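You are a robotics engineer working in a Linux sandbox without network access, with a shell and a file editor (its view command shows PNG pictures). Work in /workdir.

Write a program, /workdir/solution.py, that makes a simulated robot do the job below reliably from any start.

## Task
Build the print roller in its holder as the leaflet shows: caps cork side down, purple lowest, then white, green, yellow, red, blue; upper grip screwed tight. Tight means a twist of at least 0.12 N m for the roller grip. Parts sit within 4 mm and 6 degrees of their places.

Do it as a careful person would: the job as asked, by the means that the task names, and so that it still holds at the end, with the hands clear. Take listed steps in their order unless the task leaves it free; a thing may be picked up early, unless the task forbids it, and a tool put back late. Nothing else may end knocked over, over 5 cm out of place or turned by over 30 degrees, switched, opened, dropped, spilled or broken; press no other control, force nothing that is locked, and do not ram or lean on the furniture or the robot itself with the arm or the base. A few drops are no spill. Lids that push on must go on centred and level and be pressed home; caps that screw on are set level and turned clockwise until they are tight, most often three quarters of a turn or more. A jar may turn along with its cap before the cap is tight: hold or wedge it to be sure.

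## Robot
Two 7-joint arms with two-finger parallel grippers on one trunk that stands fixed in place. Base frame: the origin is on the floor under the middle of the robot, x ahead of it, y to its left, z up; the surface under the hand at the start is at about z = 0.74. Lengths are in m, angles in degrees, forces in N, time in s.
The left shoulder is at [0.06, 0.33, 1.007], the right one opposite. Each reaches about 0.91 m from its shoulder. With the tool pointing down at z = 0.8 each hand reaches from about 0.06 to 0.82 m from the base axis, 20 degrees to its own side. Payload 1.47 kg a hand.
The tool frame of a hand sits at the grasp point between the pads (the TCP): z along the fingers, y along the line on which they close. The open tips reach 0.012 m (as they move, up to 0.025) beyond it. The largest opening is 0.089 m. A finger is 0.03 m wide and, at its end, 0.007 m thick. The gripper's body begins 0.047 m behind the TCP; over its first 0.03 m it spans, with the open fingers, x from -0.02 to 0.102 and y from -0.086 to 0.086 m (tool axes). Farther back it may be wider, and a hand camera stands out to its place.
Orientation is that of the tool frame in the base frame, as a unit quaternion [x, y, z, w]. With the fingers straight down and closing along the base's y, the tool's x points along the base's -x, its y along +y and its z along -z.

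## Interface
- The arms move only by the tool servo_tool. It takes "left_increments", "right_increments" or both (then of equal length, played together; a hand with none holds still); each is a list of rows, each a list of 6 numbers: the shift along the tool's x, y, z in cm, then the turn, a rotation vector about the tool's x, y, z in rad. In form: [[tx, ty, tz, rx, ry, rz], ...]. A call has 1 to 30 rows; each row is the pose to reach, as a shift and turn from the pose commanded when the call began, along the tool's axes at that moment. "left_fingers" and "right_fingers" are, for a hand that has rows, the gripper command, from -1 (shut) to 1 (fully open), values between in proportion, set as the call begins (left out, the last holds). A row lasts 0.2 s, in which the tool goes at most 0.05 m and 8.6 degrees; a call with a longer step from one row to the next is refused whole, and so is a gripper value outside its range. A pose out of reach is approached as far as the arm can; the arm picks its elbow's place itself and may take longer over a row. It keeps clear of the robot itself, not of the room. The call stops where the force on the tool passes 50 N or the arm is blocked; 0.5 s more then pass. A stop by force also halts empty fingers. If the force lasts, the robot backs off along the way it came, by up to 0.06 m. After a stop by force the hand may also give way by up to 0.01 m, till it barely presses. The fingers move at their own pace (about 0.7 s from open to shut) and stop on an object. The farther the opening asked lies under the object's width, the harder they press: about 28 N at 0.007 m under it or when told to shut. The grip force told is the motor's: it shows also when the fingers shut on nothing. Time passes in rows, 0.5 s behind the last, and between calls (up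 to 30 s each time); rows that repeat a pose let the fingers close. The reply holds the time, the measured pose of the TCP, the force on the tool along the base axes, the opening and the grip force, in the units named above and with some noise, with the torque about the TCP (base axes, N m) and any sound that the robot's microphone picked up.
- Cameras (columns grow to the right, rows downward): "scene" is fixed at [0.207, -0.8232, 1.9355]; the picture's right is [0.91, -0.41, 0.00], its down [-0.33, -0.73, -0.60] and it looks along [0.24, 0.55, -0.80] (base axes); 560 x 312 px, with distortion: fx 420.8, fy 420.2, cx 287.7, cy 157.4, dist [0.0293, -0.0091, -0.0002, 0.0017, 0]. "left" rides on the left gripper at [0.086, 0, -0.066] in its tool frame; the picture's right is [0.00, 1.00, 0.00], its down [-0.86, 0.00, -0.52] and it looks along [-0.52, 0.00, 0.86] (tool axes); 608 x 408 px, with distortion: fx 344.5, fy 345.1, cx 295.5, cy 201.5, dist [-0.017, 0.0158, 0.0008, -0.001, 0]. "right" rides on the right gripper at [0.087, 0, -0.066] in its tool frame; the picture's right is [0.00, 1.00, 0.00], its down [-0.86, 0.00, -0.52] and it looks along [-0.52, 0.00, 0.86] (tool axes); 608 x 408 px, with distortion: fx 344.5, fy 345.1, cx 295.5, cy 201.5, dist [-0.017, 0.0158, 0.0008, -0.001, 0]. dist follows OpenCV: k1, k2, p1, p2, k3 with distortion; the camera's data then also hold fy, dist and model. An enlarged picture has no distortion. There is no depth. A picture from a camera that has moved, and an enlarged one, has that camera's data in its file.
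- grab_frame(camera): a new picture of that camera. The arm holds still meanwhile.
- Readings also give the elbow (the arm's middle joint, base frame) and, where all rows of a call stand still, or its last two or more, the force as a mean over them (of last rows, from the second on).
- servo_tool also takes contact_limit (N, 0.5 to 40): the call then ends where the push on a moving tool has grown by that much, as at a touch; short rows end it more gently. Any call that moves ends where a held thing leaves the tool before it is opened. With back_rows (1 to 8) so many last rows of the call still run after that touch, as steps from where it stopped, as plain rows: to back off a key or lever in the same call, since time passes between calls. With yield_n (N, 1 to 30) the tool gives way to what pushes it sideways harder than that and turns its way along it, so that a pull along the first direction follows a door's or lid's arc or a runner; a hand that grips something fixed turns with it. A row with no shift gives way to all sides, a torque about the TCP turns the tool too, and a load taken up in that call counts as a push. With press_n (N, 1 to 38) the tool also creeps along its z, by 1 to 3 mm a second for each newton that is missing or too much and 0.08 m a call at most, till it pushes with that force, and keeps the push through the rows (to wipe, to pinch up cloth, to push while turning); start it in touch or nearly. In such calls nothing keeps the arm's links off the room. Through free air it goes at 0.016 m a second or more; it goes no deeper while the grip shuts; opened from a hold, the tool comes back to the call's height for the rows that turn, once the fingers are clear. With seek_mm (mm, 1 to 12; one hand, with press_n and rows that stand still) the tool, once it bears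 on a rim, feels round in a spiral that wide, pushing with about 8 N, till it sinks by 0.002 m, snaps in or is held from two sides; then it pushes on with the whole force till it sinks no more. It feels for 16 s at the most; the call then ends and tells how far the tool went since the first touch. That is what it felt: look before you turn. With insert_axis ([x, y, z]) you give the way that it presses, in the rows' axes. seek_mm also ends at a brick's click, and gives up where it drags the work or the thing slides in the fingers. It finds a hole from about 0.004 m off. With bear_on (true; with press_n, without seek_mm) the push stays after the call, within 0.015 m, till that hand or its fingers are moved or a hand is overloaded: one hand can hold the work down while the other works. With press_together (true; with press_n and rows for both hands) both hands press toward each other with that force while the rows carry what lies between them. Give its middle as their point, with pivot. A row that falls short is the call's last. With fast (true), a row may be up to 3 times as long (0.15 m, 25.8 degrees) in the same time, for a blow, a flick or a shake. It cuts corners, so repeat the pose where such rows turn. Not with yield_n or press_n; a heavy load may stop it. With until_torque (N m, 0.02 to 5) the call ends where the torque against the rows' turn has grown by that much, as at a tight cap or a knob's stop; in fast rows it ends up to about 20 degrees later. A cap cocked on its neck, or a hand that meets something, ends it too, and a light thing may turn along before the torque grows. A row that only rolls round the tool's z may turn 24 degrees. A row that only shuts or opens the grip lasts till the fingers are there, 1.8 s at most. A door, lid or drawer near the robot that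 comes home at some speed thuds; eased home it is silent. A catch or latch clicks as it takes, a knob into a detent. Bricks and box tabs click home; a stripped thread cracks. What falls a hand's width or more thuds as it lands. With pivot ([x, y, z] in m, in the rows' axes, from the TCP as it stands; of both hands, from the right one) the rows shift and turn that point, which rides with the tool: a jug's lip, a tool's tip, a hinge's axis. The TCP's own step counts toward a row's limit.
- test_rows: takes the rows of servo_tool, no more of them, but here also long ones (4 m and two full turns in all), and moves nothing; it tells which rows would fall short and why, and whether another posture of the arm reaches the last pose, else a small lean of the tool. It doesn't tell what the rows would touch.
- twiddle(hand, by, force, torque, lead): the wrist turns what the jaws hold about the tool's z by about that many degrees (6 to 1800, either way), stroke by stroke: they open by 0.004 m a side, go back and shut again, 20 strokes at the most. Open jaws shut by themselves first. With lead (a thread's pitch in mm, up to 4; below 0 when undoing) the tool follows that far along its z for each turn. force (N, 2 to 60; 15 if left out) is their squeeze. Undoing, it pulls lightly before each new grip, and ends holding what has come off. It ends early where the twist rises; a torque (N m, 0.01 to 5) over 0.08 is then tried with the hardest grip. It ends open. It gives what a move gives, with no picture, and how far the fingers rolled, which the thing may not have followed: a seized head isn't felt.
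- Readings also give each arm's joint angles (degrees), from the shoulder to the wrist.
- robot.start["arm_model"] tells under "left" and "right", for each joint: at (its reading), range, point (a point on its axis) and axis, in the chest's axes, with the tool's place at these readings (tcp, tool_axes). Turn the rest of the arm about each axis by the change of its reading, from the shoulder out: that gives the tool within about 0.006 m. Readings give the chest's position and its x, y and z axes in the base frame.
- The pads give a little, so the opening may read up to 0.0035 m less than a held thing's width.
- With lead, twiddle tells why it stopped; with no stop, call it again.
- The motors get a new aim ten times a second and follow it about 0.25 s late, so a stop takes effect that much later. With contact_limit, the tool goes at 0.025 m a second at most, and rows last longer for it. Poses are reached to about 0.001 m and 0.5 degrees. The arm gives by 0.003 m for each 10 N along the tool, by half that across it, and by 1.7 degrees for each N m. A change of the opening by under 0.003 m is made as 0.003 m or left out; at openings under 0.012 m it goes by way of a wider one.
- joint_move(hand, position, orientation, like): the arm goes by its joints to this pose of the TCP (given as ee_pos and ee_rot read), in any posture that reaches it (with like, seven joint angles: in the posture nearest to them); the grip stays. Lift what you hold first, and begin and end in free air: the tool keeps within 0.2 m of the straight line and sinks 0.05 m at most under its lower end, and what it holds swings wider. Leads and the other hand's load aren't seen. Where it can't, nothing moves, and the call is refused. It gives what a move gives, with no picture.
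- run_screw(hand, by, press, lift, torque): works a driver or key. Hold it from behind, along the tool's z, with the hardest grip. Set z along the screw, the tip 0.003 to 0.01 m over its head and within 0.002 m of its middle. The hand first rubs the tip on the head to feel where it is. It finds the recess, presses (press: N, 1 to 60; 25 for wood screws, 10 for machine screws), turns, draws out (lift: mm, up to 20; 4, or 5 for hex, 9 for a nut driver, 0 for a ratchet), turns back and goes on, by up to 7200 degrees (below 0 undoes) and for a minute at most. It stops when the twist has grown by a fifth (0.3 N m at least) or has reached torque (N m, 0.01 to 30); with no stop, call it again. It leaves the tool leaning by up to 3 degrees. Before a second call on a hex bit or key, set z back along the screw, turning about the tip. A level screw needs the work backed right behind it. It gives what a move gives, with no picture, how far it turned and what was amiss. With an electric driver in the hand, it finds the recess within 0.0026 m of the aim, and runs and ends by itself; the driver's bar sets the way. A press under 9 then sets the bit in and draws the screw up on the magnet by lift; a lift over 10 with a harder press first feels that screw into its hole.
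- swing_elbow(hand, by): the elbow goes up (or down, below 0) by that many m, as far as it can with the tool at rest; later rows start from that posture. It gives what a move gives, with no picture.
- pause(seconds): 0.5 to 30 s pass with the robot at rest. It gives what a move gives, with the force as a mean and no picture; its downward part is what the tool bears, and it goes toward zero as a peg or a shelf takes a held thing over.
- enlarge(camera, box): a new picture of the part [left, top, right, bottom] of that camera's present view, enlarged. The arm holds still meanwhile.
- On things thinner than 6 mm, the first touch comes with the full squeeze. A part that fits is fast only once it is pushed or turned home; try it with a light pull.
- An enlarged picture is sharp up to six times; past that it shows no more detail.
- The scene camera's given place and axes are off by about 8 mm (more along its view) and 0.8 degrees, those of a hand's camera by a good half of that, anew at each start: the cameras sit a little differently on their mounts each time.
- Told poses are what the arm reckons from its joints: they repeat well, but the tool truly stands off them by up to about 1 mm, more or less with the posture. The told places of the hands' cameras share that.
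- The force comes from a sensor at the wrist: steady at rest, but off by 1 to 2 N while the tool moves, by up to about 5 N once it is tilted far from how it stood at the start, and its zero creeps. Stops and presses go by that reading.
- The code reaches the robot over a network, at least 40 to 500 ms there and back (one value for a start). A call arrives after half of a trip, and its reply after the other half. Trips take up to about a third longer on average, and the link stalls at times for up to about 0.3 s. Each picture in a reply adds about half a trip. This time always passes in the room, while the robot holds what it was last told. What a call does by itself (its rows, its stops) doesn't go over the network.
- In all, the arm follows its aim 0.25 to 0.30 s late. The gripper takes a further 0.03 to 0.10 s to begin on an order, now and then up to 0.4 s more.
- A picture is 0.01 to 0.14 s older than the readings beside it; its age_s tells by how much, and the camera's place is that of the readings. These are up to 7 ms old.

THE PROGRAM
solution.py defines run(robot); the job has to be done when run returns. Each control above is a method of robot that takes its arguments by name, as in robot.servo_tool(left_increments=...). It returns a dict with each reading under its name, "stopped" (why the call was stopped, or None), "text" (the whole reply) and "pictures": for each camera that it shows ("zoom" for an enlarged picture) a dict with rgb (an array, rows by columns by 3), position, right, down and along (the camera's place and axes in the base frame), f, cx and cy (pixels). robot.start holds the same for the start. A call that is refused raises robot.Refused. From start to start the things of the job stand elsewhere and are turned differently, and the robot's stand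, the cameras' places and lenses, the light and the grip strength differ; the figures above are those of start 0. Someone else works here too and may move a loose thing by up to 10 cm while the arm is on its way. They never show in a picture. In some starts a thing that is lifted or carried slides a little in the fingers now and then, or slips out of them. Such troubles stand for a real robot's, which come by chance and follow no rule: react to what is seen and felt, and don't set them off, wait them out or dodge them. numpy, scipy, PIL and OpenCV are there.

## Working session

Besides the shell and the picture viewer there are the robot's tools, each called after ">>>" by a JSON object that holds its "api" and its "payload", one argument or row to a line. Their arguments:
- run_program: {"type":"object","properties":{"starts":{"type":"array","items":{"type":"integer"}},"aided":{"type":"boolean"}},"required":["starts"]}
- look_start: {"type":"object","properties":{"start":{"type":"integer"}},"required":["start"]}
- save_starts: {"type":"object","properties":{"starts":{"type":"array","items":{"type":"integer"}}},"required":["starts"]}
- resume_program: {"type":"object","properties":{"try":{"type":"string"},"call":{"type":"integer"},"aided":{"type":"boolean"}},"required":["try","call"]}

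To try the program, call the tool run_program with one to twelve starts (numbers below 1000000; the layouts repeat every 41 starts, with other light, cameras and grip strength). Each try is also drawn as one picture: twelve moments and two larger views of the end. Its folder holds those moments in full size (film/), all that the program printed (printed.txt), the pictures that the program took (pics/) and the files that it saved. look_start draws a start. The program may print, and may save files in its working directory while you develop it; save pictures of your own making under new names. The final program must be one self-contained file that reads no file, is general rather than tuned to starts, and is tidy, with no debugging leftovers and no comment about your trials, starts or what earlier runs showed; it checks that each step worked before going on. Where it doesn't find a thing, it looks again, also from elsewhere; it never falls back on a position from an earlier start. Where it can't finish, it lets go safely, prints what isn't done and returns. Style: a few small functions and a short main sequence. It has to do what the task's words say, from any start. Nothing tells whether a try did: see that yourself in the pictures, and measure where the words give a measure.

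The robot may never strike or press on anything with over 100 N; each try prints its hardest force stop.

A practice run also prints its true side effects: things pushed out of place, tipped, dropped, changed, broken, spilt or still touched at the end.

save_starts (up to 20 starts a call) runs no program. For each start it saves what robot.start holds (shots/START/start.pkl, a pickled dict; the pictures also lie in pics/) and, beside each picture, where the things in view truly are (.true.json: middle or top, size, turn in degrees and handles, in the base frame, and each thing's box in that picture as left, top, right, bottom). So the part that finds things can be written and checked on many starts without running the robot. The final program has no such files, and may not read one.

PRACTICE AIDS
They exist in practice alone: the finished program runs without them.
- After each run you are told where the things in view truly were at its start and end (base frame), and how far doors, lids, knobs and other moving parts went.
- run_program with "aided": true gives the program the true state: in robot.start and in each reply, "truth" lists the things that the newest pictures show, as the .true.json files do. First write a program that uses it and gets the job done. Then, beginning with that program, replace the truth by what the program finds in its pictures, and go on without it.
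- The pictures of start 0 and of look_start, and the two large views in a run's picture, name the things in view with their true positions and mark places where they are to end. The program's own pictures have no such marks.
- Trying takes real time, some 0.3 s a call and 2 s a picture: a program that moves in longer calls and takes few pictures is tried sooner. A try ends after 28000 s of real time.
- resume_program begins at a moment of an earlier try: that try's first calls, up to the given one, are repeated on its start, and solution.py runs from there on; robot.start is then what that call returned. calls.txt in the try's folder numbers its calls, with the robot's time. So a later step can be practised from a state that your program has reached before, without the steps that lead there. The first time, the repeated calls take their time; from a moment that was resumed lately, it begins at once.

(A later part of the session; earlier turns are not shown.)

```bash
cd /workdir && cat src/g_hand.py src/h_main.py
```

```text
# ---------------------------------------------------------------- taking things up

def pinch(azimuth, lean, depth, width):
    """The tool's pose with the pads on both sides of the origin, and their lowest corner depth below it."""
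    slope, side = np.tan(max(abs(lean), 1) * DEG), 1 if lean >= 0 else -1
    back = min(15 * MM, depth / 2 * (1 / slope - slope))
    corner = turn("z", azimuth) @ shift(-side * back, 0, -depth)
    return corner @ leaning(0, lean) @ shift(side * 15 * MM, 0, -tip_length(width))


def grasps(thing):
    """The ways to take a thing as it rests, with the fingers level: a rank, and the tool's pose."""
    shape, axis, slant = thing.shape, thing.pose[:3, 2], np.eye(4)
    if shape.length < 0.02:
        height, depth = shape.length / 2, shape.length / 2 - 1.8 * MM
        azimuths, leans = range(0, 360, 15), (40, 47, 32, 54, 24, 15, 61)
        top = axis if axis[2] > -0.5 else -axis
        if top[2] < np.cos(4 * DEG):
            slant = turn("z", heading(top)) @ turn("y", np.arccos(top[2]) / DEG)
    elif abs(axis[2]) > 0.7:
        height, depth = shape.length - 12 * MM if axis[2] > 0 else 12 * MM, (46 if shape is GRIP else 20) * MM
        azimuths = heading(thing.pose[:3, 0]) + np.arange(0, 360, 60)
        leans = (0,) if shape is GRIP else (30, 20, 40, 50, 10)
    elif shape is AXLE:
        height, depth, azimuths, leans = 55 * MM, 8 * MM, [heading(axis)], (-23, -20, -12, 0)
    else:
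        height, depth = 0.68 * shape.length, 11.5 * MM
        azimuths, leans = [heading(axis), heading(-axis)], (0, 15, -15, 30, -25, 45, 55)
    spot = carried(thing.pose, height * UP)
    for (rank, lean), azimuth in itertools.product(enumerate(leans), azimuths):
        tool = shift(*spot) @ slant @ pinch(azimuth, lean, min(depth, spot[2] - TABLE - 1.8 * MM), thing.kind.width)
        if abs(tool[2, 1]) < np.sin(7 * DEG):
            yield rank, tool


def facing(tool):
    """The heading of the side that the camera is on or, with the camera well below, of the fingers."""
    return heading(tool[:3, 0] + tool[:3, 2] * (1 if tool[2, 0] > 0 else 1.7))


def twist_cost(arm, tool):
    return abs(wrapped(facing(tool) - heading(tool[:3, 3] - arm.chain.shoulder))) / 25


def effort(arm, tool):
    across = max(0, -tool[1, 3] * np.sign(arm.chain.shoulder[1]) - 0.15)
    return twist_cost(arm, tool) + 15 * np.linalg.norm(tool[:3, 3] - arm.chain.shoulder) + 30 * across


def aside_from(tool, back, aside, up):
    """The tool's pose moved away from its camera's side, along its closing line, and up (mm)."""
    across = np.cross(tool[:3, 1], UP)
    return shift(*(back * across / np.linalg.norm(across) + aside * tool[:3, 1] + up * UP) * MM) @ tool


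def spread_for(thing):
    """The opening with which the fingers pass over a thing."""
    return thing.kind.width + 16 * MM


def strain(joints):
    """How far a posture is from a plain one."""
    return (abs(joints / DEG) - [90, 90, 10, 150, 30, 100, 120]).clip(0).sum() / 10


def plan_pick(bench, thing, can_place):
    """The best arm and grasp after which can_place(arm, in_hand) holds, with the posture to look from."""
    opening, options, number = spread_for(thing), [], itertools.count()
    on_rest = thing.shape is AXLE and thing.middle[2] > TABLE + 16 * MM
    ignore = [thing] + [other for other in bench.loose if other.shape is REST and on_rest]
    for rank, tool in grasps(thing):
        gap = bench.clearance(placed(tool, hand_balls(opening)), ignore)
        crowding = max(0, 9 * MM - gap) / MM
        failures = sum(distance(tool, other) < 0.03 for other in bench.failed)
        for arm in bench.arms if gap > 2 * MM else ():
            heapq.heappush(options, (rank + crowding + 5 * failures + effort(arm, tool), next(number), arm, tool, None))
    while options:
        cost, _, arm, tool, joints = heapq.heappop(options)
        if joints is None:
            joints = bench.posture(arm, [aside_from(tool, 20, 0, 55), shift(z=0.05) @ tool, tool], ignore, opening)
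            if joints is not None:
                heapq.heappush(options, (cost + strain(joints), next(number), arm, tool, joints))
        elif can_place(arm, inverse(tool) @ thing.pose) and bench.route(arm, joints):
            return arm, tool, joints
    return None


def pick(bench, thing, arm, tool, joints):
    """Looks at the thing from close by, closes on it and lifts it."""
    bench.failed.append(tool)
    bench.travel(arm, joints)
    arm.set_fingers(spread_for(thing))
    view = arm.look(thing.balls() + [0, 0, 0, 12 * MM], bench.built)
    yaws = range(-30, 30, 6) if thing.shape in (CAP, DISC, CORE) else (-3, 0, 3)
    before = thing.middle
    thing.pose, share = fit_resting(view, thing.shape, thing.pose, 10 * MM, yaws)
    if share < 0.35:
        raise Trouble(f"the {thing.kind.name} is not where it was")
    tool = min((pose for _, pose in grasps(thing)), key=lambda pose: distance(pose, shift(*thing.middle - before) @ tool))
    arm.slide(shift(z=30 * MM) @ tool)
    if arm.slide(tool, pace=4 * MM, contact_limit=4):
        if (arm.pose - tool)[2, 3] > 3 * MM:
            arm.slide(shift(z=0.05) @ arm.pose)
            raise Trouble(f"the fingers touched something beside the {thing.kind.name}")
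        arm.slide(shift(z=2 * MM) @ arm.aim)
    arm.set_fingers(thing.kind.width - 9 * MM)
    bench.loose.remove(thing)
    arm.held, arm.in_hand = thing, inverse(arm.pose) @ thing.pose
    arm.in_hand[1, 3] -= carried(arm.in_hand, thing.shape.middle)[1]
    arm.slide(shift(z=0.05) @ arm.aim, pace=0.01)
    check_hold(arm)
    bench.failed.pop()


def holds(arm):
    return arm.held is not None and abs(arm.opening - arm.held.kind.width) < 5 * MM


def check_hold(arm):
    if not holds(arm):
        raise Trouble(f"the {arm.held.kind.name} is not in the fingers")


def way_out(tool):
    """Where the open hand draws back to: along the fingers or, from high over the roller, up and aside."""
    return tool @ (shift(-0.05, 0, -0.03) if tool[2, 2] < -0.98 and tool[2, 3] > 0.97 else shift(z=-0.09))


def let_go(arm, opening):
    arm.set_fingers(opening)
    arm.held = None
    arm.slide(way_out(arm.aim), pace=0.015)


def see_held(arm, view):
    """Measures how the thing sits in the fingers; returns whether it shows there.

    The axle and the grip are seen end on, which tells little of their distance: that is kept as it was grasped."""
    shape, expected = arm.held.shape, view.tool @ arm.in_hand
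    pads = view.tool @ shift(z=15 * MM)
    spread = {GRIP: [0.2, 1, 0.3, 1, 0.7, 2], AXLE: [2, 1, 0.5, 2, 2, 2]}.get(shape, [2, 1, 2, 1, 3, 2])
    starts = [best_overlap(view, shape, [pads @ turn("y", tilt) @ inverse(pads) @ expected], 7 * MM) for tilt in (0, -4, 4)]
    pose, share = max((fit_edges(view, shape, start, expected, pads, spread) for start in starts), key=lambda fit: fit[1])
    if share > 0.4:
        arm.in_hand, arm.held.pose = inverse(view.tool) @ pose, pose
    return share > 0.4


# ---------------------------------------------------------------- putting them on

def seat_for(bench, kind):
    """What the part goes on, and how high on that its lower end comes to rest."""
    if kind.shape is AXLE:
        return bench.built[0], 8 * MM
    if kind.shape in (CORE, GRIP):
        return bench.built[1], (70 if kind.shape is CORE else 199) * MM
    return bench.built[2], 8 * MM + sum(part.shape.length for part in bench.built[3:])


def entries(bench, kind):
    """The part's poses just over the top of what is built, in each turn that fits."""
    base = seat_for(bench, kind)[0]
    top = max(carried(part.pose, part.shape.length * UP)[2] for part in bench.built)
    over = base.pose @ shift(z=top - base.pose[2, 3] + 3 * MM)
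    return [over @ turn("z", yaw) for yaw in range(0, 360, 20 if kind.shape in (RING, GRIP) else 60)]


def builder(bench):
    """The arm that is nearer to the holder."""
    return min(bench.arms, key=lambda arm: np.linalg.norm(arm.chain.shoulder - bench.built[0].middle))


def plan_entry(bench, arm, kind, in_hand):
    """The posture from which to look at the part and its place, or None."""
    base, height = seat_for(bench, kind)
    if in_hand[2, 2] > 0.3 or kind.shape is GRIP and (in_hand[2, 2] > -0.98 or arm is not builder(bench)):
        return None
    for entry in sorted(entries(bench, kind), key=lambda entry: twist_cost(arm, entry @ inverse(in_hand))):
        tool = entry @ inverse(in_hand)
        low = shift(z=base.pose[2, 3] + height - entry[2, 3]) @ tool
        aside = (60 if kind.shape is AXLE else 40) * np.sign(-arm.chain.shoulder[1])
        poses = [aside_from(tool, 25, aside, 12), shift(z=8 * MM) @ tool, low]
        joints = bench.posture(arm, poses + [way_out(low)], bench.built, kind.width)
        if joints is not None:
            return joints
    return None


def see_base(bench, base, view):
    """Measures where the top of the holder, axle or core is; the last two have play in the socket."""
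    socket = shift(*carried(bench.built[0].pose, 27 * MM * UP))
    upright = shift(*socket[:2, 3], base.pose[2, 3]) @ turn("z", heading(base.pose[:3, 0]))
    view.screens += [part for part in bench.built if part is not base and part.shape is not HOLDER]
    yaws = range(-30, 30, 5) if base.shape is CORE else (0,)
    top = TOPS[base.shape]
    start = best_overlap(view, top, [upright @ turn("z", yaw) for yaw in yaws], 5 * MM)
    spread = [2, 2, 0.5, 0.1, 0.1, 0.3] if base.shape is HOLDER else [1, 1, 0.3, 0.7, 0.7, 10]
    expected = shift(*upright[:3, 3] - start[:3, 3]) @ start
    base.pose, share = fit_edges(view, top, start, expected, socket, spread)
    if share < 0.3:
        raise Trouble(f"the {base.kind.name} does not show in its place")


def line_up(bench, arm, back):
    """Brings the held part just over its place, measured in one picture, and so many mm back from there."""
    kind = arm.held.kind
    base = seat_for(bench, kind)[0]
    joints = plan_entry(bench, arm, kind, arm.in_hand)
    if joints is None:
        raise Trouble(f"the {kind.name} cannot be brought over its place")
    bench.travel(arm, joints)
    check_hold(arm)
    arm.held.pose = arm.pose @ arm.in_hand
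    ends = np.vstack([arm.held.balls(high=min(0.07, kind.shape.length)), base.balls(low=base.shape.length - 0.02)])
    view = arm.look(ends + [0, 0, 0, 5 * MM])
    if not see_held(arm, view):
        raise Trouble(f"the {kind.name} does not show in the fingers")
    view.screens.append(arm.held)
    see_base(bench, base, view)
    entry = max(entries(bench, kind), key=lambda pose: pose[:3, 0] @ arm.held.pose[:3, 0])
    arm.settle(aside_from(entry @ inverse(arm.in_hand), back, 0, 0))


def lower(bench, arm):
    """Lowers the held part on to its seat, or as far as the hand clears the rod; returns False if it sticks."""
    base, height = seat_for(bench, arm.held.kind)
    tool, down = arm.aim, -base.pose[:3, 2]
    level = carried(inverse(base.pose), (tool @ arm.in_hand)[:3, 3])[2]
    entered = level - base.shape.length + {CORE: 16, GRIP: 5.5}.get(arm.held.shape, 9) * MM
    depth = entered if arm.held.shape is GRIP else level - height - MM
    body = np.array([ball for ball in hand_balls(arm.opening) if ball[2] < -0.04])
    while bench.clearance(placed(shift(*down * depth) @ tool, body)) < 5 * MM:
        depth -= 2 * MM
    for degrees in (3, 4, 0):
        if not arm.slide(shift(*down * min(entered, depth)) @ tool, pace=1.5 * MM, contact_limit=4) and depth > entered:
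            arm.slide(shift(*down * depth) @ tool, pace=5 * MM, contact_limit=6)
        if tool[2, 3] - arm.pose[2, 3] > max(depth - 5 * MM, 5.3 * MM) or not holds(arm):
            return True
        if degrees:
            arm.rock((arm.pose @ arm.in_hand)[:3, 3], degrees)
    arm.slide(shift(z=5 * MM) @ tool, pace=0.01)
    return False


def put_on(bench, arm):
    """Puts the held part in its place; the upper grip gets its first turns on the thread."""
    for back in (0, 1.5, -1.5):
        line_up(bench, arm, back)
        if start_thread(bench, arm) if arm.held.shape is GRIP else lower(bench, arm):
            return let_go(arm, spread_for(arm.held))
    raise Trouble(f"the {arm.held.kind.name} does not go on")


def rise_of(bench, part):
    """Looks at a part from the side; returns how far it stands above its seat, or None if it is not there."""
    base, height = seat_for(bench, part.kind)
    *others, below = [other for other in bench.built if other is not part]
    ways = [turn("z", aside)[:3, :3] @ [-0.14, 0, 0.2] for aside in (0, -35, 35)]
    view = bench.look_at(part.balls(high=min(part.shape.length, 0.08)) + [0, 0, 0, 12 * MM], ways)
    view.screens += others[1:]
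    uncovered = fit_edges(view, below.shape, below.pose, below.pose, below.pose, [1, 1, 1, 1, 1, 5])[1]
    view.screens.append(below)
    yaws = range(-30, 30, 6) if part.shape in (CORE, CAP, DISC, GRIP) else (0,)
    start = best_overlap(view, part.shape, [part.pose @ turn("z", yaw) for yaw in yaws], 4 * MM)
    expected = shift(*part.pose[:3, 3] - start[:3, 3]) @ start
    part.pose, share = fit_edges(view, part.shape, start, expected, expected, [1, 1, 2, 1, 1, 10])
    return carried(inverse(base.pose), part.pose[:3, 3])[2] - height if share > max(0.45, uncovered - 0.1) else None


def seated(bench, kind):
    """Whether the next part sits in its place; if so, it counts as built."""
    base, height = seat_for(bench, kind)
    thread = 3 * MM if kind.shape is GRIP else 0
    part = Thing(kind, base.pose @ shift(z=height + thread))
    bench.loose.append(part)
    rise = rise_of(bench, part)
    if rise is None or abs(rise - thread) > 3 * MM + thread / 2:
        return False
    bench.built.append(bench.loose.pop())
    return True


# ---------------------------------------------------------------- the thread

PITCH = 1.25  # mm a turn
TWIST = 0.22  # N m; from 0.12 on the grip counts as tight


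def screw(arm, degrees):
    """Turns the upper grip clockwise stroke by stroke, and the open hand back; returns whether the twist rose."""
    axis = arm.aim[:2, 3]
    reply = arm.note(arm.robot.twiddle(hand=arm.side, by=degrees, lead=PITCH, torque=TWIST))
    centred = shift(*axis, arm.pose[2, 3]) @ leaning(heading(arm.pose[:3, 0]), 0)
    back = -60 * round(arm.joints[6] / DEG / 60) * np.sign(arm.chain.axes[6] @ arm.chain.tool[:3, 2])
    arm.play([centred @ turn("z", angle) for angle in np.linspace(0, back, int(abs(back) / 7) + 2)])
    return "twist" in (reply["stopped"] or "")


def start_thread(bench, arm):
    """Sets the upper grip on the rod and turns it on; returns whether a light pull then lifts the roller."""
    above, unloaded = arm.aim, arm.weigh()
    if not lower(bench, arm):
        return False
    arm.play([arm.aim @ turn("z", angle) for angle in range(20, 101, 20)], press_n=4, until_torque=TWIST)
    arm.slide(shift(z=7 * MM) @ arm.aim, pace=1.5 * MM)
    if arm.weigh() - unloaded < 0.75:
        arm.slide(shift(z=5 * MM) @ above, pace=0.01)
        return False
    arm.slide(shift(z=-7 * MM) @ arm.aim, pace=1.5 * MM, contact_limit=4)
    screw(arm, 360)
    return True


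def tighten(bench):
    """Takes the upper grip from above, screws it home, and checks that it bears the twist there."""
    grip = bench.built[-1]
    for arm, tool in sorted(((arm, tool) for arm in bench.arms for _, tool in grasps(grip)), key=lambda way: effort(*way)):
        joints = bench.posture(arm, [way_out(tool), tool], bench.built)
        if joints is not None:
            break
    else:
        raise Trouble("the hands have no way to the upper grip")
    arm.set_fingers(0.07)
    bench.travel(arm, joints)
    if arm.slide(tool, pace=5 * MM, contact_limit=4):
        raise Trouble("the fingers touched the upper grip too soon")
    any(screw(arm, 720) for _ in range(4))
    arm.set_fingers(grip.kind.width - 9 * MM)
    stopped = arm.play([arm.aim @ turn("z", angle) for angle in range(1, 21)], until_torque=TWIST)
    let_go(arm, 0.07)
    rise = rise_of(bench, grip)
    if "torque" not in (stopped or "") or rise is None or rise > 2.5 * MM:
        raise Trouble("the upper grip is not screwed tight")


# ---------------------------------------------------------------- setting things down

def plan_rest(bench, arm, thing, in_hand, stance):
    """A free spot for this arm to set the thing down in this stance: the posture over it and the thing's pose."""
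    resting = shift(z=TABLE) @ stance.pose
    resting = min((resting @ turn("z", roll) for roll in range(0, 360, 3)), key=lambda pose: (pose @ inverse(in_hand))[2, 2])
    lowest = (placed(resting @ inverse(in_hand), hand_balls(spread_for(thing))) @ [0, 0, 1, -1]).min()
    if stance.on or lowest < TABLE - 3 * MM:
        return None
    side = np.sign(arm.chain.shoulder[1])
    shoulder = builder(bench).chain.shoulder * [1, 1, 0]
    spots = np.mgrid[0.4:0.71:0.06, -0.42:0.43:0.06, 0:1].reshape(3, -1).T
    spots = spots[np.linalg.norm(spots - shoulder, axis=1) < 0.61]
    others = [other for other in bench.loose + bench.built if other is not thing]
    for spot in sorted(spots, key=lambda spot: np.linalg.norm(spot - [0.6, 0.27 * side, 0])):
        yaw = heading(spot - arm.chain.shoulder) - facing(resting @ inverse(in_hand))
        pose = shift(*spot) @ turn("z", yaw) @ resting
        if min(other.distance(Thing(thing.kind, pose).balls()[:, :3]).min() for other in others) > 0.06:
            tool = pose @ inverse(in_hand)
            joints = bench.posture(arm, [shift(z=0.05) @ tool, tool, tool @ shift(z=-0.09)], [thing], spread_for(thing))
            if joints is not None:
                return joints, pose
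    return None


def set_down(bench, arm, stance):
    """Sets the held thing on a free spot of the table."""
    thing = arm.held
    place = plan_rest(bench, arm, thing, arm.in_hand, stance)
    if place is None:
        raise Trouble(f"there is no room to set the {thing.kind.name} down")
    bench.travel(arm, place[0])
    check_hold(arm)
    see_held(arm, arm.look(Thing(thing.kind, arm.pose @ arm.in_hand).balls() + [0, 0, 0, 8 * MM]))
    tool = place[1] @ inverse(arm.in_hand)
    if not arm.slide(shift(z=8 * MM) @ tool, pace=4 * MM, contact_limit=4):
        arm.slide(shift(z=-3 * MM) @ tool, pace=1.5 * MM, contact_limit=2.5)
    let_go(arm, spread_for(thing))
    thing.pose = place[1]
    bench.loose.append(thing)


def find_hole(bench, grip):
    """Looks at one end of the upper grip, and turns its model so that the hole is where it truly is."""
    axis = grip.pose[:3, 2]
    ways = [0.17 * UP + 0.16 * carried(turn("z", end + aside), axis) for aside in (0, -25, 25, -45, 45) for end in (0, 180)]
    view = bench.look_at(grip.balls() + [0, 0, 0, 12 * MM], [0.22 * UP] if abs(axis[2]) > 0.7 else ways)
    swap = shift(z=GRIP.length) @ turn("x", 180)
    toward = grip.pose if axis @ (view.pose[:3, 3] - grip.middle) < 0 else grip.pose @ swap
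    toward, share = fit_resting(view, GRIP, toward, 8 * MM, (-4, 0, 4))
    if share < 0.45:
        raise Trouble("the upper grip is not where it was")
    hole = fit_edges(view, GRIP_HOLE, toward, toward, toward, [0.3, 0.3, 0.5, 0.1, 0.1, 0.1])[1] > 0.5
    grip.pose = toward if hole else toward @ swap


# ---------------------------------------------------------------- the job

ORDER = ["axle", "core", "purple cap", "cork ring", "white cap", "cork ring", "green cap", "cork ring", "yellow cap",
         "cork ring", "red cap", "cork ring", "blue cap", "end disc", "upper grip"]


def take(bench, things):
    """Picks one of the things up so that it can go on; if it rests awkwardly, it is first set down another way."""
    kind = things[0].kind
    for _ in range(4):
        for thing in things:
            bench.sought = [np.clip(thing.middle[:2], [0.4, -0.45], [0.72, 0.38])]
            if kind.shape is GRIP:
                find_hole(bench, thing)
            way = plan_pick(bench, thing, lambda arm, in_hand: plan_entry(bench, arm, kind, in_hand) is not None)
            if way:
                pick(bench, thing, *way)
                return way[0]
        for stance in sorted(kind.stances + kind.upsets, key=lambda stance: -stance.pose[2, 2]):
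            way = plan_pick(bench, thing, lambda arm, in_hand: plan_rest(bench, arm, thing, in_hand, stance))
            if way:
                pick(bench, thing, *way)
                set_down(bench, way[0], stance)
                break
    raise Trouble(f"the hands have no way to the {kind.name}")


def add_part(bench, name):
    if not bench.parts(name):
        raise Trouble(f"the {name} is not in sight")
    put_on(bench, take(bench, bench.parts(name)))
    if not seated(bench, KINDS[name]):
        raise Trouble(f"the {name} is not in its place")


def missing(bench):
    return ORDER[len(bench.built[1:]):]


def free_hands(bench):
    """Sets down what a hand still holds, and opens the fingers."""
    for arm in bench.arms:
        arm.note(arm.robot.pause(seconds=1))
        if holds(arm):
            stances = arm.held.kind.stances + arm.held.kind.upsets
            set_down(bench, arm, max(stances, key=lambda stance: bool(plan_rest(bench, arm, arm.held, arm.in_hand, stance))))
        arm.held = None
        arm.set_fingers(0.06)


def take_stock(bench):
    """Finds out afresh what is built and where the other parts are."""
    free_hands(bench)
    if bench.floor > TABLE:
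        for arm in bench.arms:
            arm.swing(HOME)
        for arm in bench.arms:
            calibrate(bench, arm)
    elif missing(bench):
        seated(bench, KINDS[missing(bench)[0]])
    if missing(bench):
        bench.survey(missing(bench))


def run(robot):
    bench, undone = Bench(robot), None
    for _ in range(12):
        try:
            take_stock(bench)
            for name in missing(bench):
                add_part(bench, name)
            tighten(bench)
            undone = None
            break
        except (Trouble, robot.Refused) as trouble:
            print(f"Setback: {trouble}.")
            undone = [f"putting the {name} on" for name in missing(bench)] + ["tightening the upper grip"]
    try:
        free_hands(bench)
        for arm in bench.arms:
            bench.travel(arm, HOME)
    except (Trouble, robot.Refused) as trouble:
        print(f"The arms stay where they are: {trouble}.")
    print("Not done: " + ", ".join(undone) + "." if undone else "The roller is built and its upper grip is tight.")
```

```bash
cd /workdir && cat dev.py mk.sh res.py b_rest.py dry.sh; cat x_drop.py x_fault.py; ls runs | tail -30
```

```text
# ================= development suffix
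import pickle, time, sys, traceback
np.set_printoptions(precision=1, suppress=True, linewidth=200)
LOG = []
import builtins
TR = []
def print(*a):
    TR.append(' '.join(map(str, a)))
    if sys._getframe(1).f_code.co_name in ('run', 'body'): builtins.print(f'[{STATE["n"]}]', *a)
STATE = dict(n=0, robot=None, t=0)
def _st(pose): return as_step(pose) / np.repeat([MM, DEG], 3)
_fit = fit_edges
def fit_edges(view, shape, start, expected, pivot, spread):
    pose, share = _fit(view, shape, start, expected, pivot, spread)
    who = sys._getframe(1).f_code.co_name
    if who in ('fit_resting', '<genexpr>'): who = sys._getframe(2).f_code.co_name
    if who not in ('spot', 'fit_fallen'):
        if who != 'calibrate':
            print(f'   fit {who} #{view.n} share {share:.2f}', _st(inverse(pivot) @ pose @ inverse(expected) @ pivot))
        im = np.ascontiguousarray(getattr(view, 'drawn', view.rgb[:, :, ::-1]).copy())
        for p in view.outline(shape, pose)[1]:
            cv2.circle(im, (int(p[0] * 8), int(p[1] * 8)), 7, (255, 0, 255), -1, cv2.LINE_AA, 3)
        if who != 'see_held': view.drawn = im
        cv2.imwrite(f'fit_{view.n:03d}.jpg', im)
        LOG.append(dict(who=who, n=view.n, shape=next((k for k, v in globals().items() if v is shape), None), start=start, expected=expected, pivot=pivot, spread=spread, pose=pose, share=share))
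    return pose, share
_look = Arm.look
def look(self, at=None, screens=()):
    view = _look(self, at, screens)
    view.n = STATE['n']
    LOG.append(dict(who='look', n=view.n, side=self.side, pose=view.pose, told=view.told, tool=view.tool, opening=self.opening, zoom=at is not None,
                    held=self.held and (self.held.kind.name, self.in_hand.copy()), built=[(t.kind.name, t.pose.copy()) for t in STATE['bench'].built]))
    return view
Arm.look = look
class Spy:
    def __init__(s, robot): s.robot = robot; s.start = robot.start
    def __getattr__(s, name):
        f = getattr(s.robot, name)
        if name == 'Refused': return f
        def call(**kw):
            r = f(**kw); STATE['n'] += 1
            STATE['t'] = r.get('time_s', STATE['t'])
            LOG.append(dict(who='call', n=STATE['n'], name=name, kw=kw, reply={k: v for k, v in r.items() if k not in ('pictures', 'truth', 'text')}))
            if r.get('stopped') or 'sound' in r['text'] or 'hear' in r['text']:
                print('  !', STATE['n'], name, (r.get('stopped') or '')[:90], [l for l in r['text'].split('\n') if 'sound' in l or 'hear' in l])
            if 'truth' in r: STATE['truth'] = r['truth']
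            return r
        return call
def trace(name, info=lambda r, *a, **k: ''):
    owner, attr = (globals()[name.split('.')[0]], name.split('.')[1]) if '.' in name else (None, name)
    f = getattr(owner, attr) if owner else globals()[attr]
    def g(*a, **k):
        n0, c0 = STATE['n'], time.process_time()
        try: r = f(*a, **k)
        except Exception as e:
            print(f'{name} [{n0}-{STATE["n"]}] RAISED {e!r}'); raise
        print(f'{name} [{n0}-{STATE["n"]}] t={STATE["t"]:.0f} cpu={time.process_time() - c0:.1f}', info(r, *a, **k))
        return r
    setattr(owner, attr, g) if owner else globals().__setitem__(attr, g)
def _tl(t): return f'az {facing(t):.0f} lean {np.degrees(np.arccos(-t[2, 2])) * np.sign(t[2, 0]):.0f}'
_init = Bench.__init__
def init(self, robot): STATE['bench'] = self; _init(self, robot)
Bench.__init__ = init
trace('calibrate', lambda r, b, a: (_st(a.mount_error), _st(inverse(CAMERA) @ a.mount), _st(b.built[0].pose)))
trace('Bench.survey', lambda r, b, *a, **k: ' '.join(f'{t.kind.name[:6]}({t.middle[0]:.3f},{t.middle[1]:.3f}|{t.worth:.2f})' for t in b.loose if t.shape is not BOTTLE_CAP) + f' foot {b.foot.min(0, initial=9) * 1000} {b.foot.max(0, initial=0) * 1000} wall {b.wall:.3f}')
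trace('plan_pick', lambda r, b, t, *a: (t.kind.name, r and (r[0].side, _tl(r[1]), r[2] / DEG)))
trace('pick', lambda r, b, t, arm, *a: (t.middle * 1000, f'opening {arm.opening * 1000:.1f}'))
trace('line_up', lambda r, b, arm, back: (back, _tl(arm.aim), arm.joints / DEG, _st(inverse(arm.aim) @ arm.pose), 'z %.1f' % (arm.pose[2, 3] * 1000)))
trace('lower', lambda r, b, arm: (r, arm.force, 'z %.1f' % (arm.pose[2, 3] * 1000), 'lag %.1f' % ((arm.pose - arm.aim)[2, 3] * 1000)))
trace('Arm.rock')
trace('Bench.examine', lambda r, b, t: (t.kind.name, r, t.middle * 1000, round(np.degrees(np.arccos(t.pose[2, 2]))), round(getattr(t, 'worth', 0), 2)))
trace('set_down', lambda r, b, arm, st: b.loose[-1].middle * 1000)
trace('find_hole', lambda r, b, g: heading(g.pose[:3, 2]))
trace('rise_of', lambda r, b, p, *a: (p.kind.name, r and round(r * 1000, 1)))
trace('screw', lambda r, a, d: (r, a.pose[:3, 3] * 1000, a.joints[6] / DEG))
trace('tighten')
trace('Arm.weigh', lambda r, a: r)
trace('start_thread', lambda r, *a: r)
_add = add_part
def add_part(bench, name):
    LOG.append(dict(who='state', n=STATE['n'], name=name, built=[(t.kind.name, t.pose.tolist()) for t in bench.built], loose=[(t.kind.name, t.pose.tolist()) for t in bench.loose],
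                    foot=bench.foot.tolist(), wall=float(bench.wall), mounts=[(a.mount.tolist(), a.mount_error.tolist()) for a in bench.arms]))
    print(f'== {name} at call {STATE["n"]}')
    return _add(bench, name)
def restore(robot, S):
    b = Bench(robot); b.floor = TABLE; b.foot = np.array(S['foot']).reshape(-1, 2); b.wall = S['wall']
    b.built = [Thing(KINDS[n], np.array(p)) for n, p in S['built']]; b.loose = [Thing(KINDS[n], np.array(p)) for n, p in S['loose']]
    for a, (m, e) in zip(b.arms, S['mounts']): a.mount, a.mount_error = np.array(m), np.array(e)
    robot.start['pictures'] = {s: dict(rgb=np.zeros((408, 608, 3)), cx=c[0], cy=c[1], f=c[2]) for s, c in S['cams'].items()}
    return b
_run = run
def run(robot):
    try: _run(Spy(robot))
    except Exception: print(traceback.format_exc()[-900:])
    pickle.dump(LOG, open('log.pkl', 'wb')); open('trace.txt', 'w').write('\n'.join(TR) + '\n')
#!/bin/bash
cd /workdir; cat src/*.py > vis.py; cat vis.py dev.py $1 > solution.py; python3 -c "import solution"
# python3 res.py RUN CALL body.py : solution.py that restores the bench of RUN at CALL and runs body(bench, robot)
import sys,pickle,os,json,glob
run,call,body=sys.argv[1],int(sys.argv[2]),sys.argv[3]
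L=pickle.load(open(f'runs/{run}/log.pkl','rb'))
S=[l for l in L if l['who']=='state' and l['n']<=call][-1]
s=run.split('start')[1]
S['cams']={}
for side in('left','right'):
    j=json.load(open(glob.glob(f'runs/{run}/pics/000_{side}.json')[0])); S['cams'][side]=(j['cx'],j['cy'],j['f'])
open('x_res.py','w').write(f"\nS={S!r}\n"+open(body).read()+"\ndef _run(robot):\n    STATE['n']=%d\n    body(restore(robot,S),robot)\n"%call)
os.system('./mk.sh x_res.py'); print(S['name'],S['n'])
def body(bench, robot):
    bench.sought = [np.array([0.6, 0.1])]; bench.loose = [t for t in bench.loose if t.shape is GRIP]
    for k in range(8):
        try:
            take_stock(bench)
            for name in missing(bench)[:LIMIT - len(bench.built)]:
                add_part(bench, name)
            if not missing(bench): tighten(bench)
            print('fine'); return
        except Trouble as t:
            print('Setback', t)
LIMIT = 15
#!/bin/bash
cd /workdir; export OMP_NUM_THREADS=1
python3 dry.py $(seq 0 2 29) > v/p1.txt 2>&1 & python3 dry.py $(seq 1 2 29) > v/p2.txt 2>&1; wait; sort -n v/p1.txt v/p2.txt

def body(robot):
    import random
    bench = Bench(robot)
    take_stock(bench)
    rnd = random.Random(int(bench.loose[3].middle[0] * 1e5))
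    for name in ORDER[:2]:
        add_part(bench, name)
    todo = [t for t in bench.loose if t.shape in (CAP, RING, DISC)]
    rnd.shuffle(todo)
    names = {'purple cap': 'violet print cap'}
    for thing in todo:
        try:
            LOG.append(dict(who='state', n=STATE['n'], name=thing.kind.name, built=[(t.kind.name, t.pose.tolist()) for t in bench.built], loose=[(t.kind.name, t.pose.tolist()) for t in bench.loose],
                    foot=bench.foot.tolist(), wall=float(bench.wall), mounts=[(a.mount.tolist(), a.mount_error.tolist()) for a in bench.arms]))
            arm = take(bench, [thing])
            robot.grab_frame(camera='scene'); before = STATE['truth']
            stops = [arm.joints] + bench.route(arm, plan_entry(bench, arm, thing.kind, arm.in_hand))
            poses = []
            for a, b in zip(stops, stops[1:]):
                pa, pb = arm.chain.forward(a)[0], arm.chain.forward(b)[0]
                n = int(max(np.linalg.norm((pa - pb)[:3, 3]) / 0.03, abs(a - b).sum() / (10 * DEG), np.linalg.norm(as_step(inverse(pa) @ pb)[3:]) / (6 * DEG))) + 2
                poses += [arm.chain.forward(q)[0] for q in np.linspace(a, b, n)[1:]]
            k = rnd.randrange(len(poses))
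            arm.play(poses[:k]); z = arm.pose[2, 3]
            arm.held = None
            arm.play(poses[k:], thing.kind.width + 4 * MM)
            bench.travel(arm, HOME)
            robot.pause(seconds=2)
            robot.grab_frame(camera='scene'); after = STATE['truth']
            new = [t for t in after if not any(t['name'] == u['name'] and np.allclose(t['centre'], u['centre'], atol=0.003) for u in before)]
            print(STATE['n'], thing.kind.name, f'{k}/{len(poses)} z {z:.2f} at', np.round(poses[k][:2, 3] * 1000), [(t['name'], t['centre'], t.get('tilt')) for t in new])
            for t in new:
                if t['centre'][2] > 0.7 and t['name'] != 'roller axle' and t['name'] != 'roller core':
                    bench.loose.append(Thing(KINDS['bottle cap'], shift(*t['centre']) @ shift(z=-0.004)))
        except (Trouble, robot.Refused) as e:
            print('trouble', e); free_hands(bench)
_run = body

FAULTS = ['axle', 'core', 'upper grip/lying', 'upper grip/upright']
_check = check_hold
def check_hold(arm):
    name = arm.held.kind.name
    if name == 'upper grip': name += '/upright' if arm.in_hand[2, 2] < -0.98 else '/lying'
    if name in FAULTS and holds(arm):
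        FAULTS.remove(name); print('FAULT', name)
        arm.set_fingers(arm.opening + 0.012); arm.set_fingers(0.0)
    _check(arm)
028_start16
028_start17
028_start18
028_start19
029_start16
029_start19
029_start20
029_start21
029_start22
029_start23
029_start24
029_start25
030_start16
030_start17
030_start21
030_start26
030_start27
030_start28
031_start27
031_start28
032_start26
032_start27
032_start28
032_start29
033_start26
034_start26
035_start26
036_start26
037_start26
038_start27
```

```bash
cd /workdir && cut -c1-220 runs/038_start27/trace.txt | grep -v "^   fit" | head -150; ls runs/038_start27 | head -80
```

```text
rise_of [259-261] t=443 cpu=0.2 ('purple cap', None)
Bench.examine [276-279] t=480 cpu=1.6 ('purple cap', np.True_, array([772.1, 283.5, 746.1]), 180, np.float64(0.74))
Bench.examine [279-282] t=488 cpu=1.8 ('cork ring', np.True_, array([609.4,  45.2, 752.9]), 0, np.float64(0.62))
Bench.examine [282-286] t=497 cpu=1.8 ('cork ring', np.True_, array([ 588.9, -101.6,  744. ]), 0, np.float64(0.39))
Bench.examine [286-288] t=503 cpu=1.7 ('yellow cap', np.True_, array([601. , -78.7, 750.7]), 165, np.float64(0.45))
Bench.survey [261-288] t=503 cpu=28.3 axle r(0.496,0.159|0.71) upper (0.501,-0.084|0.84) white (0.646,0.187|0.80) green (0.450,-0.149|0.75) red ca(0.504,0.005|0.85) blue c(0.612,-0.129|0.81) cork r(0.612,0.141|0.93) cork
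== purple cap at call 288
plan_pick [288-288] t=503 cpu=0.6 ('purple cap', None)
plan_pick [288-288] t=503 cpu=0.7 ('purple cap', None)
plan_pick [288-288] t=503 cpu=0.3 ('purple cap', ('left', 'az -0 lean 54', array([  8.5,  41.8,  -2.2, 114.8,   9.2, -30.6,  -2.6])))
pick [288-297] t=523 cpu=0.3 (array([771.5, 283.8, 746.3]), 'opening 41.6')
  ! 303 servo_tool stopped in row 7 (left hand): the force on the tool changed by as much as was asked; the c []
set_down [297-305] t=539 cpu=0.2 [579.9 300.  760. ]
plan_pick [305-305] t=539 cpu=0.5 ('purple cap', ('left', 'az -17 lean -29', array([ 5.5, 42.7,  0.5, 78. , -5.7, 87.8, -9.5])))
pick [305-313] t=553 cpu=0.7 (array([581. , 307.7, 760.2]), 'opening 41.2')
line_up [313-328] t=591 cpu=0.4 (0, 'az -39 lean 60', array([  3.1,  13. ,  19.8, 133. , -30.6, -26.4,  16.5]), array([-0.4,  0.1, -0.1,  0.1, -0. , -0.2]), 'z 984.6')
  ! 329 servo_tool stopped in row 12 (left hand): the force on the tool changed by as much as was asked; the  []
Arm.rock [329-330] t=598 cpu=0.0 
  ! 331 servo_tool stopped in row 3 (left hand): the force on the tool changed by as much as was asked; the c []
Arm.rock [331-332] t=604 cpu=0.0 
  ! 334 servo_tool stopped in row 3 (left hand): the force on the tool changed by as much as was asked; the c []
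lower [328-335] t=607 cpu=0.0 (False, array([-0.3, -0.3, -0.3]), 'z 989.5', 'lag -0.4')
line_up [335-343] t=616 cpu=0.3 (1.5, 'az -23 lean 59', array([ 53.2,  12.1, -14.5, 133.2,  27.3, -25.3, -13.3]), array([ 0.2, -0. , -0.4, -0.1, -0.1, -0.1]), 'z 985.0')
  ! 344 servo_tool stopped in row 13 (left hand): the force on the tool changed by as much as was asked; the  []
Arm.rock [344-345] t=623 cpu=0.0 
  ! 347 servo_tool stopped in row 3 (left hand): the force on the tool changed by as much as was asked; the c []
Arm.rock [347-348] t=630 cpu=0.0 
  ! 350 servo_tool stopped in row 3 (left hand): the force on the tool changed by as much as was asked; the c []
lower [343-351] t=633 cpu=0.0 (False, array([ 0.2,  0. , -0.1]), 'z 990.0', 'lag 0.4')
line_up [351-361] t=659 cpu=0.3 (-1.5, 'az -20 lean 68', array([ 38.5,  17.6,   5.2, 133.9,  32.4, -43.4, -16.2]), array([-0.2, -0.2,  0.1, -0.1,  0.1, -0.2]), 'z 982.8')
  ! 362 servo_tool stopped in row 13 (left hand): the force on the tool changed by as much as was asked; the  []
Arm.rock [362-363] t=667 cpu=0.0 
  ! 364 servo_tool stopped in row 3 (left hand): the force on the tool changed by as much as was asked; the c []
Arm.rock [364-365] t=672 cpu=0.0 
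  ! 367 servo_tool stopped in row 3 (left hand): the force on the tool changed by as much as was asked; the c []
lower [361-368] t=675 cpu=0.0 (False, array([-0.2,  0. , -0.1]), 'z 986.8', 'lag -1.2')
Setback the purple cap does not go on
  ! 378 servo_tool stopped in row 6 (left hand): the force on the tool changed by as much as was asked; the c []
set_down [369-380] t=711 cpu=0.3 [579.9 300.  760. ]
rise_of [383-387] t=722 cpu=0.4 ('purple cap', None)
Bench.examine [402-404] t=760 cpu=2.2 ('purple cap', np.True_, array([600.2, -79.7, 751.8]), 165, np.float64(0.44))
Bench.examine [404-408] t=770 cpu=2.5 ('cork ring', np.True_, array([610.3,  43.6, 753.3]), 0, np.float64(0.6))
Bench.examine [408-412] t=781 cpu=2.1 ('cork ring', np.True_, array([ 587.8, -102.2,  744.2]), 0, np.float64(0.39))
Bench.examine [412-414] t=791 cpu=1.9 ('green cap', np.False_, array([ 461.8, -151.8,  760. ]), 90, np.float64(0.39))
Bench.examine [414-416] t=797 cpu=2.0 ('green cap', np.False_, array([478.3, 172.1, 745.9]), 180, np.float64(0.21))
Bench.examine [416-418] t=800 cpu=2.2 ('green cap', np.False_, array([561.5, 147.6, 745.9]), 180, np.float64(0.2))
Bench.examine [418-420] t=809 cpu=2.1 ('yellow cap', np.True_, array([581.2, 300.6, 760.5]), 90, np.float64(0.63))
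Bench.examine [438-440] t=870 cpu=2.1 ('purple cap', np.True_, array([600.5, -79.7, 751.6]), 165, np.float64(0.41))
Bench.examine [440-444] t=884 cpu=2.3 ('cork ring', np.True_, array([610.1,  43.5, 753.1]), 0, np.float64(0.56))
Bench.examine [444-448] t=899 cpu=2.2 ('cork ring', np.True_, array([ 587.6, -102.5,  744.1]), 0, np.float64(0.38))
Bench.examine [448-452] t=916 cpu=2.2 ('yellow cap', np.True_, array([581.6, 300.4, 760. ]), 90, np.float64(0.61))
Bench.survey [387-452] t=916 cpu=108.2 axle r(0.490,0.161|0.91) upper (0.500,-0.085|0.85) white (0.645,0.185|0.78) green (0.450,-0.150|0.87) red ca(0.505,0.005|0.84) blue c(0.612,-0.129|0.85) cork r(0.686,0.226|0.92) cor
== purple cap at call 452
plan_pick [452-452] t=916 cpu=0.3 ('purple cap', None)
plan_pick [452-452] t=916 cpu=0.3 ('purple cap', None)
plan_pick [452-452] t=916 cpu=0.8 ('purple cap', ('right', 'az 83 lean 39', array([   2. ,   28.6,   11.8,  109.6,   50.9,   43.4, -107.3])))
pick [452-460] t=937 cpu=0.7 (array([601. , -80.2, 751.8]), 'opening 41.2')
  ! 467 servo_tool stopped in row 7 (right hand): the force on the tool changed by as much as was asked; the  []
set_down [460-469] t=965 cpu=0.8 [459.9 359.9 760. ]
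plan_pick [469-469] t=965 cpu=0.1 ('purple cap', ('left', 'az 60 lean -29', array([-12.4,  14.8,  -2.4, 123.4,  22.8,  65.1,  30.8])))
pick [469-477] t=979 cpu=0.3 (array([468.8, 355.5, 760. ]), 'opening 42.8')
line_up [477-484] t=998 cpu=0.3 (0, 'az -47 lean 60', array([-11.8,  16.8,  30.8, 129.1, -50.2, -26.3,  23.8]), array([-0.5,  0.3,  0.1, -0.1,  0.1, -0.2]), 'z 985.1')
  ! 485 servo_tool stopped in row 14 (left hand): the force on the tool changed by as much as was asked; the  []
Arm.rock [485-486] t=1005 cpu=0.0 
  ! 488 servo_tool stopped in row 3 (left hand): the force on the tool changed by as much as was asked; the c []
Arm.rock [488-489] t=1012 cpu=0.0 
lower [484-491] t=1018 cpu=0.1 (True, array([ 0.5, -0.7, -0.2]), 'z 862.2', 'lag 0.3')
rise_of [493-497] t=1030 cpu=0.5 ('purple cap', np.float64(-1.6))
== cork ring at call 497
plan_pick [497-497] t=1030 cpu=0.3 ('cork ring', ('left', 'az -120 lean 47', array([   2.3,   52. ,   12.3,   70.8,   35.1,   78. , -122.4])))
pick [497-506] t=1045 cpu=0.3 (array([609.9,  45.4, 753. ]), 'opening 30.8')
line_up [506-512] t=1054 cpu=0.4 (0, 'az -24 lean 47', array([ 34.6,   6.8,  -7.9, 124.8, -50.4,   1.8,  53. ]), array([-0.3,  0.3,  0.3, -0.1,  0.1, -0.2]), 'z 989.2')
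lower [512-514] t=1062 cpu=0.0 (True, array([ 0.3, -0.3, -0.2]), 'z 873.8', 'lag 0.2')
rise_of [516-518] t=1066 cpu=0.1 ('cork ring', np.float64(-0.4))
== white cap at call 518
plan_pick [518-518] t=1066 cpu=0.3 ('white cap', ('left', 'az -0 lean 47', array([ 33.1,  28.5,  -7.6, 134.1,  34.4, -29.9,  -9.3])))
pick [518-527] t=1082 cpu=0.4 (array([645.3, 186.4, 746.1]), 'opening 41.6')
line_up [527-532] t=1096 cpu=0.3 (0, 'az -44 lean 47', array([-14.8,  10. ,  50.7, 125.3,  42.2,   1.9, -53.5]), array([ 0.1, -0. ,  0.1,  0. ,  0.2,  0. ]), 'z 988.4')
lower [532-534] t=1104 cpu=0.0 (True, array([ 0. , -0.4,  0.2]), 'z 876.4', 'lag 0.1')
rise_of [536-540] t=1114 cpu=0.7 ('white cap', np.float64(-1.3))
== cork ring at call 540
plan_pick [540-540] t=1114 cpu=0.5 ('cork ring', ('left', 'az -30 lean 47', array([ 54.5,  36.2,  -9.2, 118.9,  24.2, -21.4,  -7. ])))
pick [540-547] t=1126 cpu=0.4 (array([ 587.8, -101.4,  744.3]), 'opening 30.8')
line_up [547-557] t=1139 cpu=0.4 (0, 'az -35 lean 47', array([ 31.1,   6.6,   4.8, 127.4,  34. ,  -1.6, -33.9]), array([ 0.7,  0.4, -0.6,  0. ,  0. ,  0. ]), 'z 989.5')
lower [557-559] t=1147 cpu=0.0 (True, array([-0.2, -0.5,  0.3]), 'z 889.1', 'lag 0.8')
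rise_of [561-563] t=1152 cpu=0.3 ('cork ring', np.float64(-0.3))
== green cap at call 563
plan_pick [563-563] t=1152 cpu=0.2 ('green cap', ('right', 'az 30 lean 40', array([ 14.1,   4.1,   3.2, 169. , -14.7, -33.3,   2.4])))
pick [563-573] t=1177 cpu=0.3 (array([ 449.8, -149.3,  746.1]), 'opening 41.2')
line_up [573-586] t=1199 cpu=0.3 (0, 'az 47 lean 41', array([ -7.5,  10.8,  40.7, 120.6,  21. ,  12.4, -35.4]), array([ 0. ,  0. ,  0.1,  0.2,  0.1, -0.2]), 'z 988.1')
lower [586-588] t=1206 cpu=0.0 (True, array([ 0.3, -0.6,  1.9]), 'z 895.8', 'lag -0.1')
rise_of [590-594] t=1215 cpu=0.3 ('green cap', np.float64(-0.8))
== cork ring at call 594
plan_pick [594-594] t=1215 cpu=0.2 ('cork ring', ('left', 'az -15 lean 40', array([ 24.9,  21.2,  -2.2, 138.9,  12.9, -20.2,  -5.6])))
pick [594-602] t=1228 cpu=0.2 (array([611.7, 141. , 744.3]), 'opening 30.8')
line_up [602-609] t=1235 cpu=0.4 (0, 'az -25 lean 41', array([ 28.8,   6.8,   1.6, 123.2, -21.3,  10. ,  25.3]), array([-0.3, -0.3,  0.1, -0.1,  0.1, -0.1]), 'z 988.8')
lower [609-611] t=1242 cpu=0.0 (True, array([ 0.4, -0.9,  0.1]), 'z 908.1', 'lag -0.4')
rise_of [613-615] t=1246 cpu=0.1 ('cork ring', np.float64(-0.0))
== yellow cap at call 615
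plan_pick [615-615] t=1246 cpu=0.1 ('yellow cap', ('left', 'az -8 lean -29', array([ 3.7, 43.7,  0.5, 76.3, -2.1, 89. , -2.9])))
pick [615-624] t=1260 cpu=0.3 (array([580.1, 303.2, 760.4]), 'opening 41.2')
line_up [624-631] t=1283 cpu=0.4 (0, 'az -45 lean 60', array([-17.1,  17.7,  37.7, 130.3, -43.9, -25.5,  18.5]), array([ 0.6, -0.3, -0.1, -0.1,  0.3,  0. ]), 'z 986.4')
  ! 632 servo_tool stopped in row 13 (left hand): the force on the tool changed by as much as was asked; the  []
Arm.rock [632-633] t=1290 cpu=0.0 
  ! 634 servo_tool stopped in row 2 (left hand): the force on the tool changed by as much as was asked; the c []
Arm.rock [634-635] t=1295 cpu=0.0 
  ! 637 servo_tool stopped in row 3 (left hand): the force on the tool changed by as much as was asked; the c []
lower [631-638] t=1298 cpu=0.1 (False, array([ 0. , -0.8, -0.5]), 'z 990.9', 'lag 0.0')
line_up [638-642] t=1304 cpu=0.3 (1.5, 'az -36 lean 61', array([ 22.7,  11.9,   1.1, 134.1, -25.4, -28.4,  17.8]), array([-0. , -0.2,  0.4, -0. , -0. , -0.1]), 'z 984.9')
  ! 643 servo_tool stopped in row 13 (left hand): the force on the tool changed by as much as was asked; the  []
Arm.rock [643-644] t=1311 cpu=0.0 
  ! 645 servo_tool stopped in row 3 (left hand): the force on the tool changed by as much as was asked; the c []
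Arm.rock [645-646] t=1317 cpu=0.0 
  ! 648 servo_tool stopped in row 3 (left hand): the force on the tool changed by as much as was asked; the c []
lower [642-649] t=1320 cpu=0.1 (False, array([ 0.1, -0.6,  0. ]), 'z 990.2', 'lag 0.1')
line_up [649-657] t=1329 cpu=0.5 (-1.5, 'az -41 lean 63', array([ 11.7,  15. ,   8.8, 132.7, -35.8, -33.6,  20.6]), array([-0.6, -0.4,  0.2,  0.2,  0. ,  0. ]), 'z 983.8')
  ! 658 servo_tool stopped in row 14 (left hand): the force on the tool changed by as much as was asked; the  []
Arm.rock [658-659] t=1336 cpu=0.0 
  ! 661 servo_tool stopped in row 3 (left hand): the force on the tool changed by as much as was asked; the c []
Arm.rock [661-662] t=1343 cpu=0.0 
  ! 664 servo_tool stopped in row 3 (left hand): the force on the tool changed by as much as was asked; the c []
lower [657-665] t=1346 cpu=0.1 (False, array([ 0.3, -0.2, -0.4]), 'z 988.7', 'lag -0.7')
Setback the yellow cap does not go on
  ! 670 servo_tool stopped in row 4 (left hand): the force on the tool changed by as much as was asked; the c []
set_down [666-672] t=1357 cpu=0.2 [580.  300.  745.9]
rise_of [675-677] t=1363 cpu=0.2 ('yellow cap', None)
Bench.examine [692-695] t=1396 cpu=2.6 ('yellow cap', np.True_, array([580.9, 299.5, 745.7]), 0, np.float64(0.91))
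Bench.survey [677-695] t=1396 cpu=17.2 axle r(0.491,0.161|0.74) upper (0.501,-0.085|0.83) yellow(0.581,0.300|0.91) red ca(0.504,0.005|0.82) blue c(0.611,-0.130|0.81) cork r(0.686,0.226|0.93) cork r(0.632,-0.166|0.78) end
== yellow cap at call 695
plan_pick [695-695] t=1396 cpu=0.1 ('yellow cap', ('left', 'az -0 lean 40', array([  8. ,  14.2,  -0.9, 151.6,  10.2, -26. ,  -3.5])))
pick [695-702] t=1410 cpu=0.2 (array([580.1, 300.2, 746. ]), 'opening 41.2')
line_up [702-716] t=1430 cpu=0.4 (0, 'az -10 lean 41', array([ -1.9,  10. ,  36.4, 117. , -53.4,  24.9,  65.6]), array([ 0. ,  0. ,  0. , -0. , -0. , -0.2]), 'z 989.3')
lower [716-718] t=1437 cpu=0.0 (True, array([ 0.5, -0.3,  0.2]), 'z 916.4', 'lag 0.1')
rise_of [720-722] t=1442 cpu=0.2 ('yellow cap', np.float64(-0.7))
== cork ring at call 722
plan_pick [722-722] t=1442 cpu=0.2 ('cork ring', ('left', 'az -45 lean 40', array([34.2, 43.9,  6.9, 97.3, -3.6, -0.7, -4. ])))
pick [722-730] t=1454 cpu=0.2 (array([ 632.4, -164.2,  744.3]), 'opening 30.8')
line_up [730-738] t=1464 cpu=0.4 (0, 'az -39 lean 40', array([ 24.8,   6.9,   7.7, 122.7,  19.8,  10.9, -24.8]), array([-0.2, -0. , -0.3, -0.2, -0.1,  0. ]), 'z 989.7')
lower [738-740] t=1469 cpu=0.0 (True, array([ 0.2, -0.4,  0. ]), 'z 929.1', 'lag 0.4')
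rise_of [742-744] t=1475 cpu=0.2 ('cork ring', np.float64(-0.4))
== red cap at call 744
plan_pick [744-744] t=1475 cpu=0.2 ('red cap', ('left', 'az -30 lean 40', array([ 42.3,  17.8,   1.2, 144.9,  22.6, -23.7, -10.8])))
pick [744-751] t=1484 cpu=0.2 (array([503.9,   6.4, 746.1]), 'opening 41.6')
line_up [751-757] t=1493 cpu=0.4 (0, 'az -48 lean 41', array([ 28.9,   7.4,   2.6, 119.8,  38.8,  17.1, -50.3]), array([ 0.2,  0.2, -0. , -0.2,  0.1, -0. ]), 'z 989.6')
lower [757-759] t=1498 cpu=0.0 (True, array([ 0.5, -0.6,  0.4]), 'z 936.5', 'lag -0.2')
rise_of [761-763] t=1504 cpu=0.2 ('red cap', np.float64(-1.6))
== cork ring at call 763
plan_pick [763-763] t=1504 cpu=0.1 ('cork ring', ('left', 'az -15 lean 40', array([ -3.2,  27.6,  10.2, 127.9,  -8.9, -14.7,  -1.5])))
pick [763-771] t=1515 cpu=0.2 (array([686.1, 226.3, 744.3]), 'opening 30.8')
line_up [771-775] t=1519 cpu=0.3 (0, 'az -28 lean 41', array([ 16.8,   7. ,  14. , 123.1, -18. ,  10.1,  18.8]), array([ 0.2,  0.3, -0.4,  0.1, -0.2, -0.2]), 'z 990.0')
calls.txt
film
film.png
fit_261.jpg
fit_279.jpg
fit_282.jpg
fit_286.jpg
fit_288.jpg
fit_293.jpg
fit_301.jpg
fit_309.jpg
fit_320.jpg
fit_337.jpg
fit_357.jpg
fit_376.jpg
fit_387.jpg
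fit_404.jpg
fit_408.jpg
fit_412.jpg
fit_414.jpg
fit_416.jpg
fit_418.jpg
fit_420.jpg
fit_440.jpg
fit_444.jpg
fit_448.jpg
fit_452.jpg
fit_456.jpg
fit_465.jpg
fit_473.jpg
fit_482.jpg
fit_497.jpg
fit_502.jpg
fit_510.jpg
fit_518.jpg
fit_523.jpg
fit_530.jpg
fit_540.jpg
fit_543.jpg
fit_551.jpg
fit_563.jpg
fit_569.jpg
fit_576.jpg
fit_594.jpg
fit_598.jpg
fit_605.jpg
fit_615.jpg
fit_620.jpg
fit_629.jpg
fit_640.jpg
fit_653.jpg
fit_668.jpg
fit_677.jpg
fit_695.jpg
fit_698.jpg
fit_706.jpg
fit_722.jpg
fit_726.jpg
fit_734.jpg
fit_744.jpg
fit_747.jpg
fit_755.jpg
fit_763.jpg
fit_767.jpg
fit_773.jpg
fit_781.jpg
fit_785.jpg
fit_792.jpg
fit_808.jpg
fit_812.jpg
fit_818.jpg
fit_826.jpg
log.pkl
pics
printed.txt
solution.py
trace.txt
```

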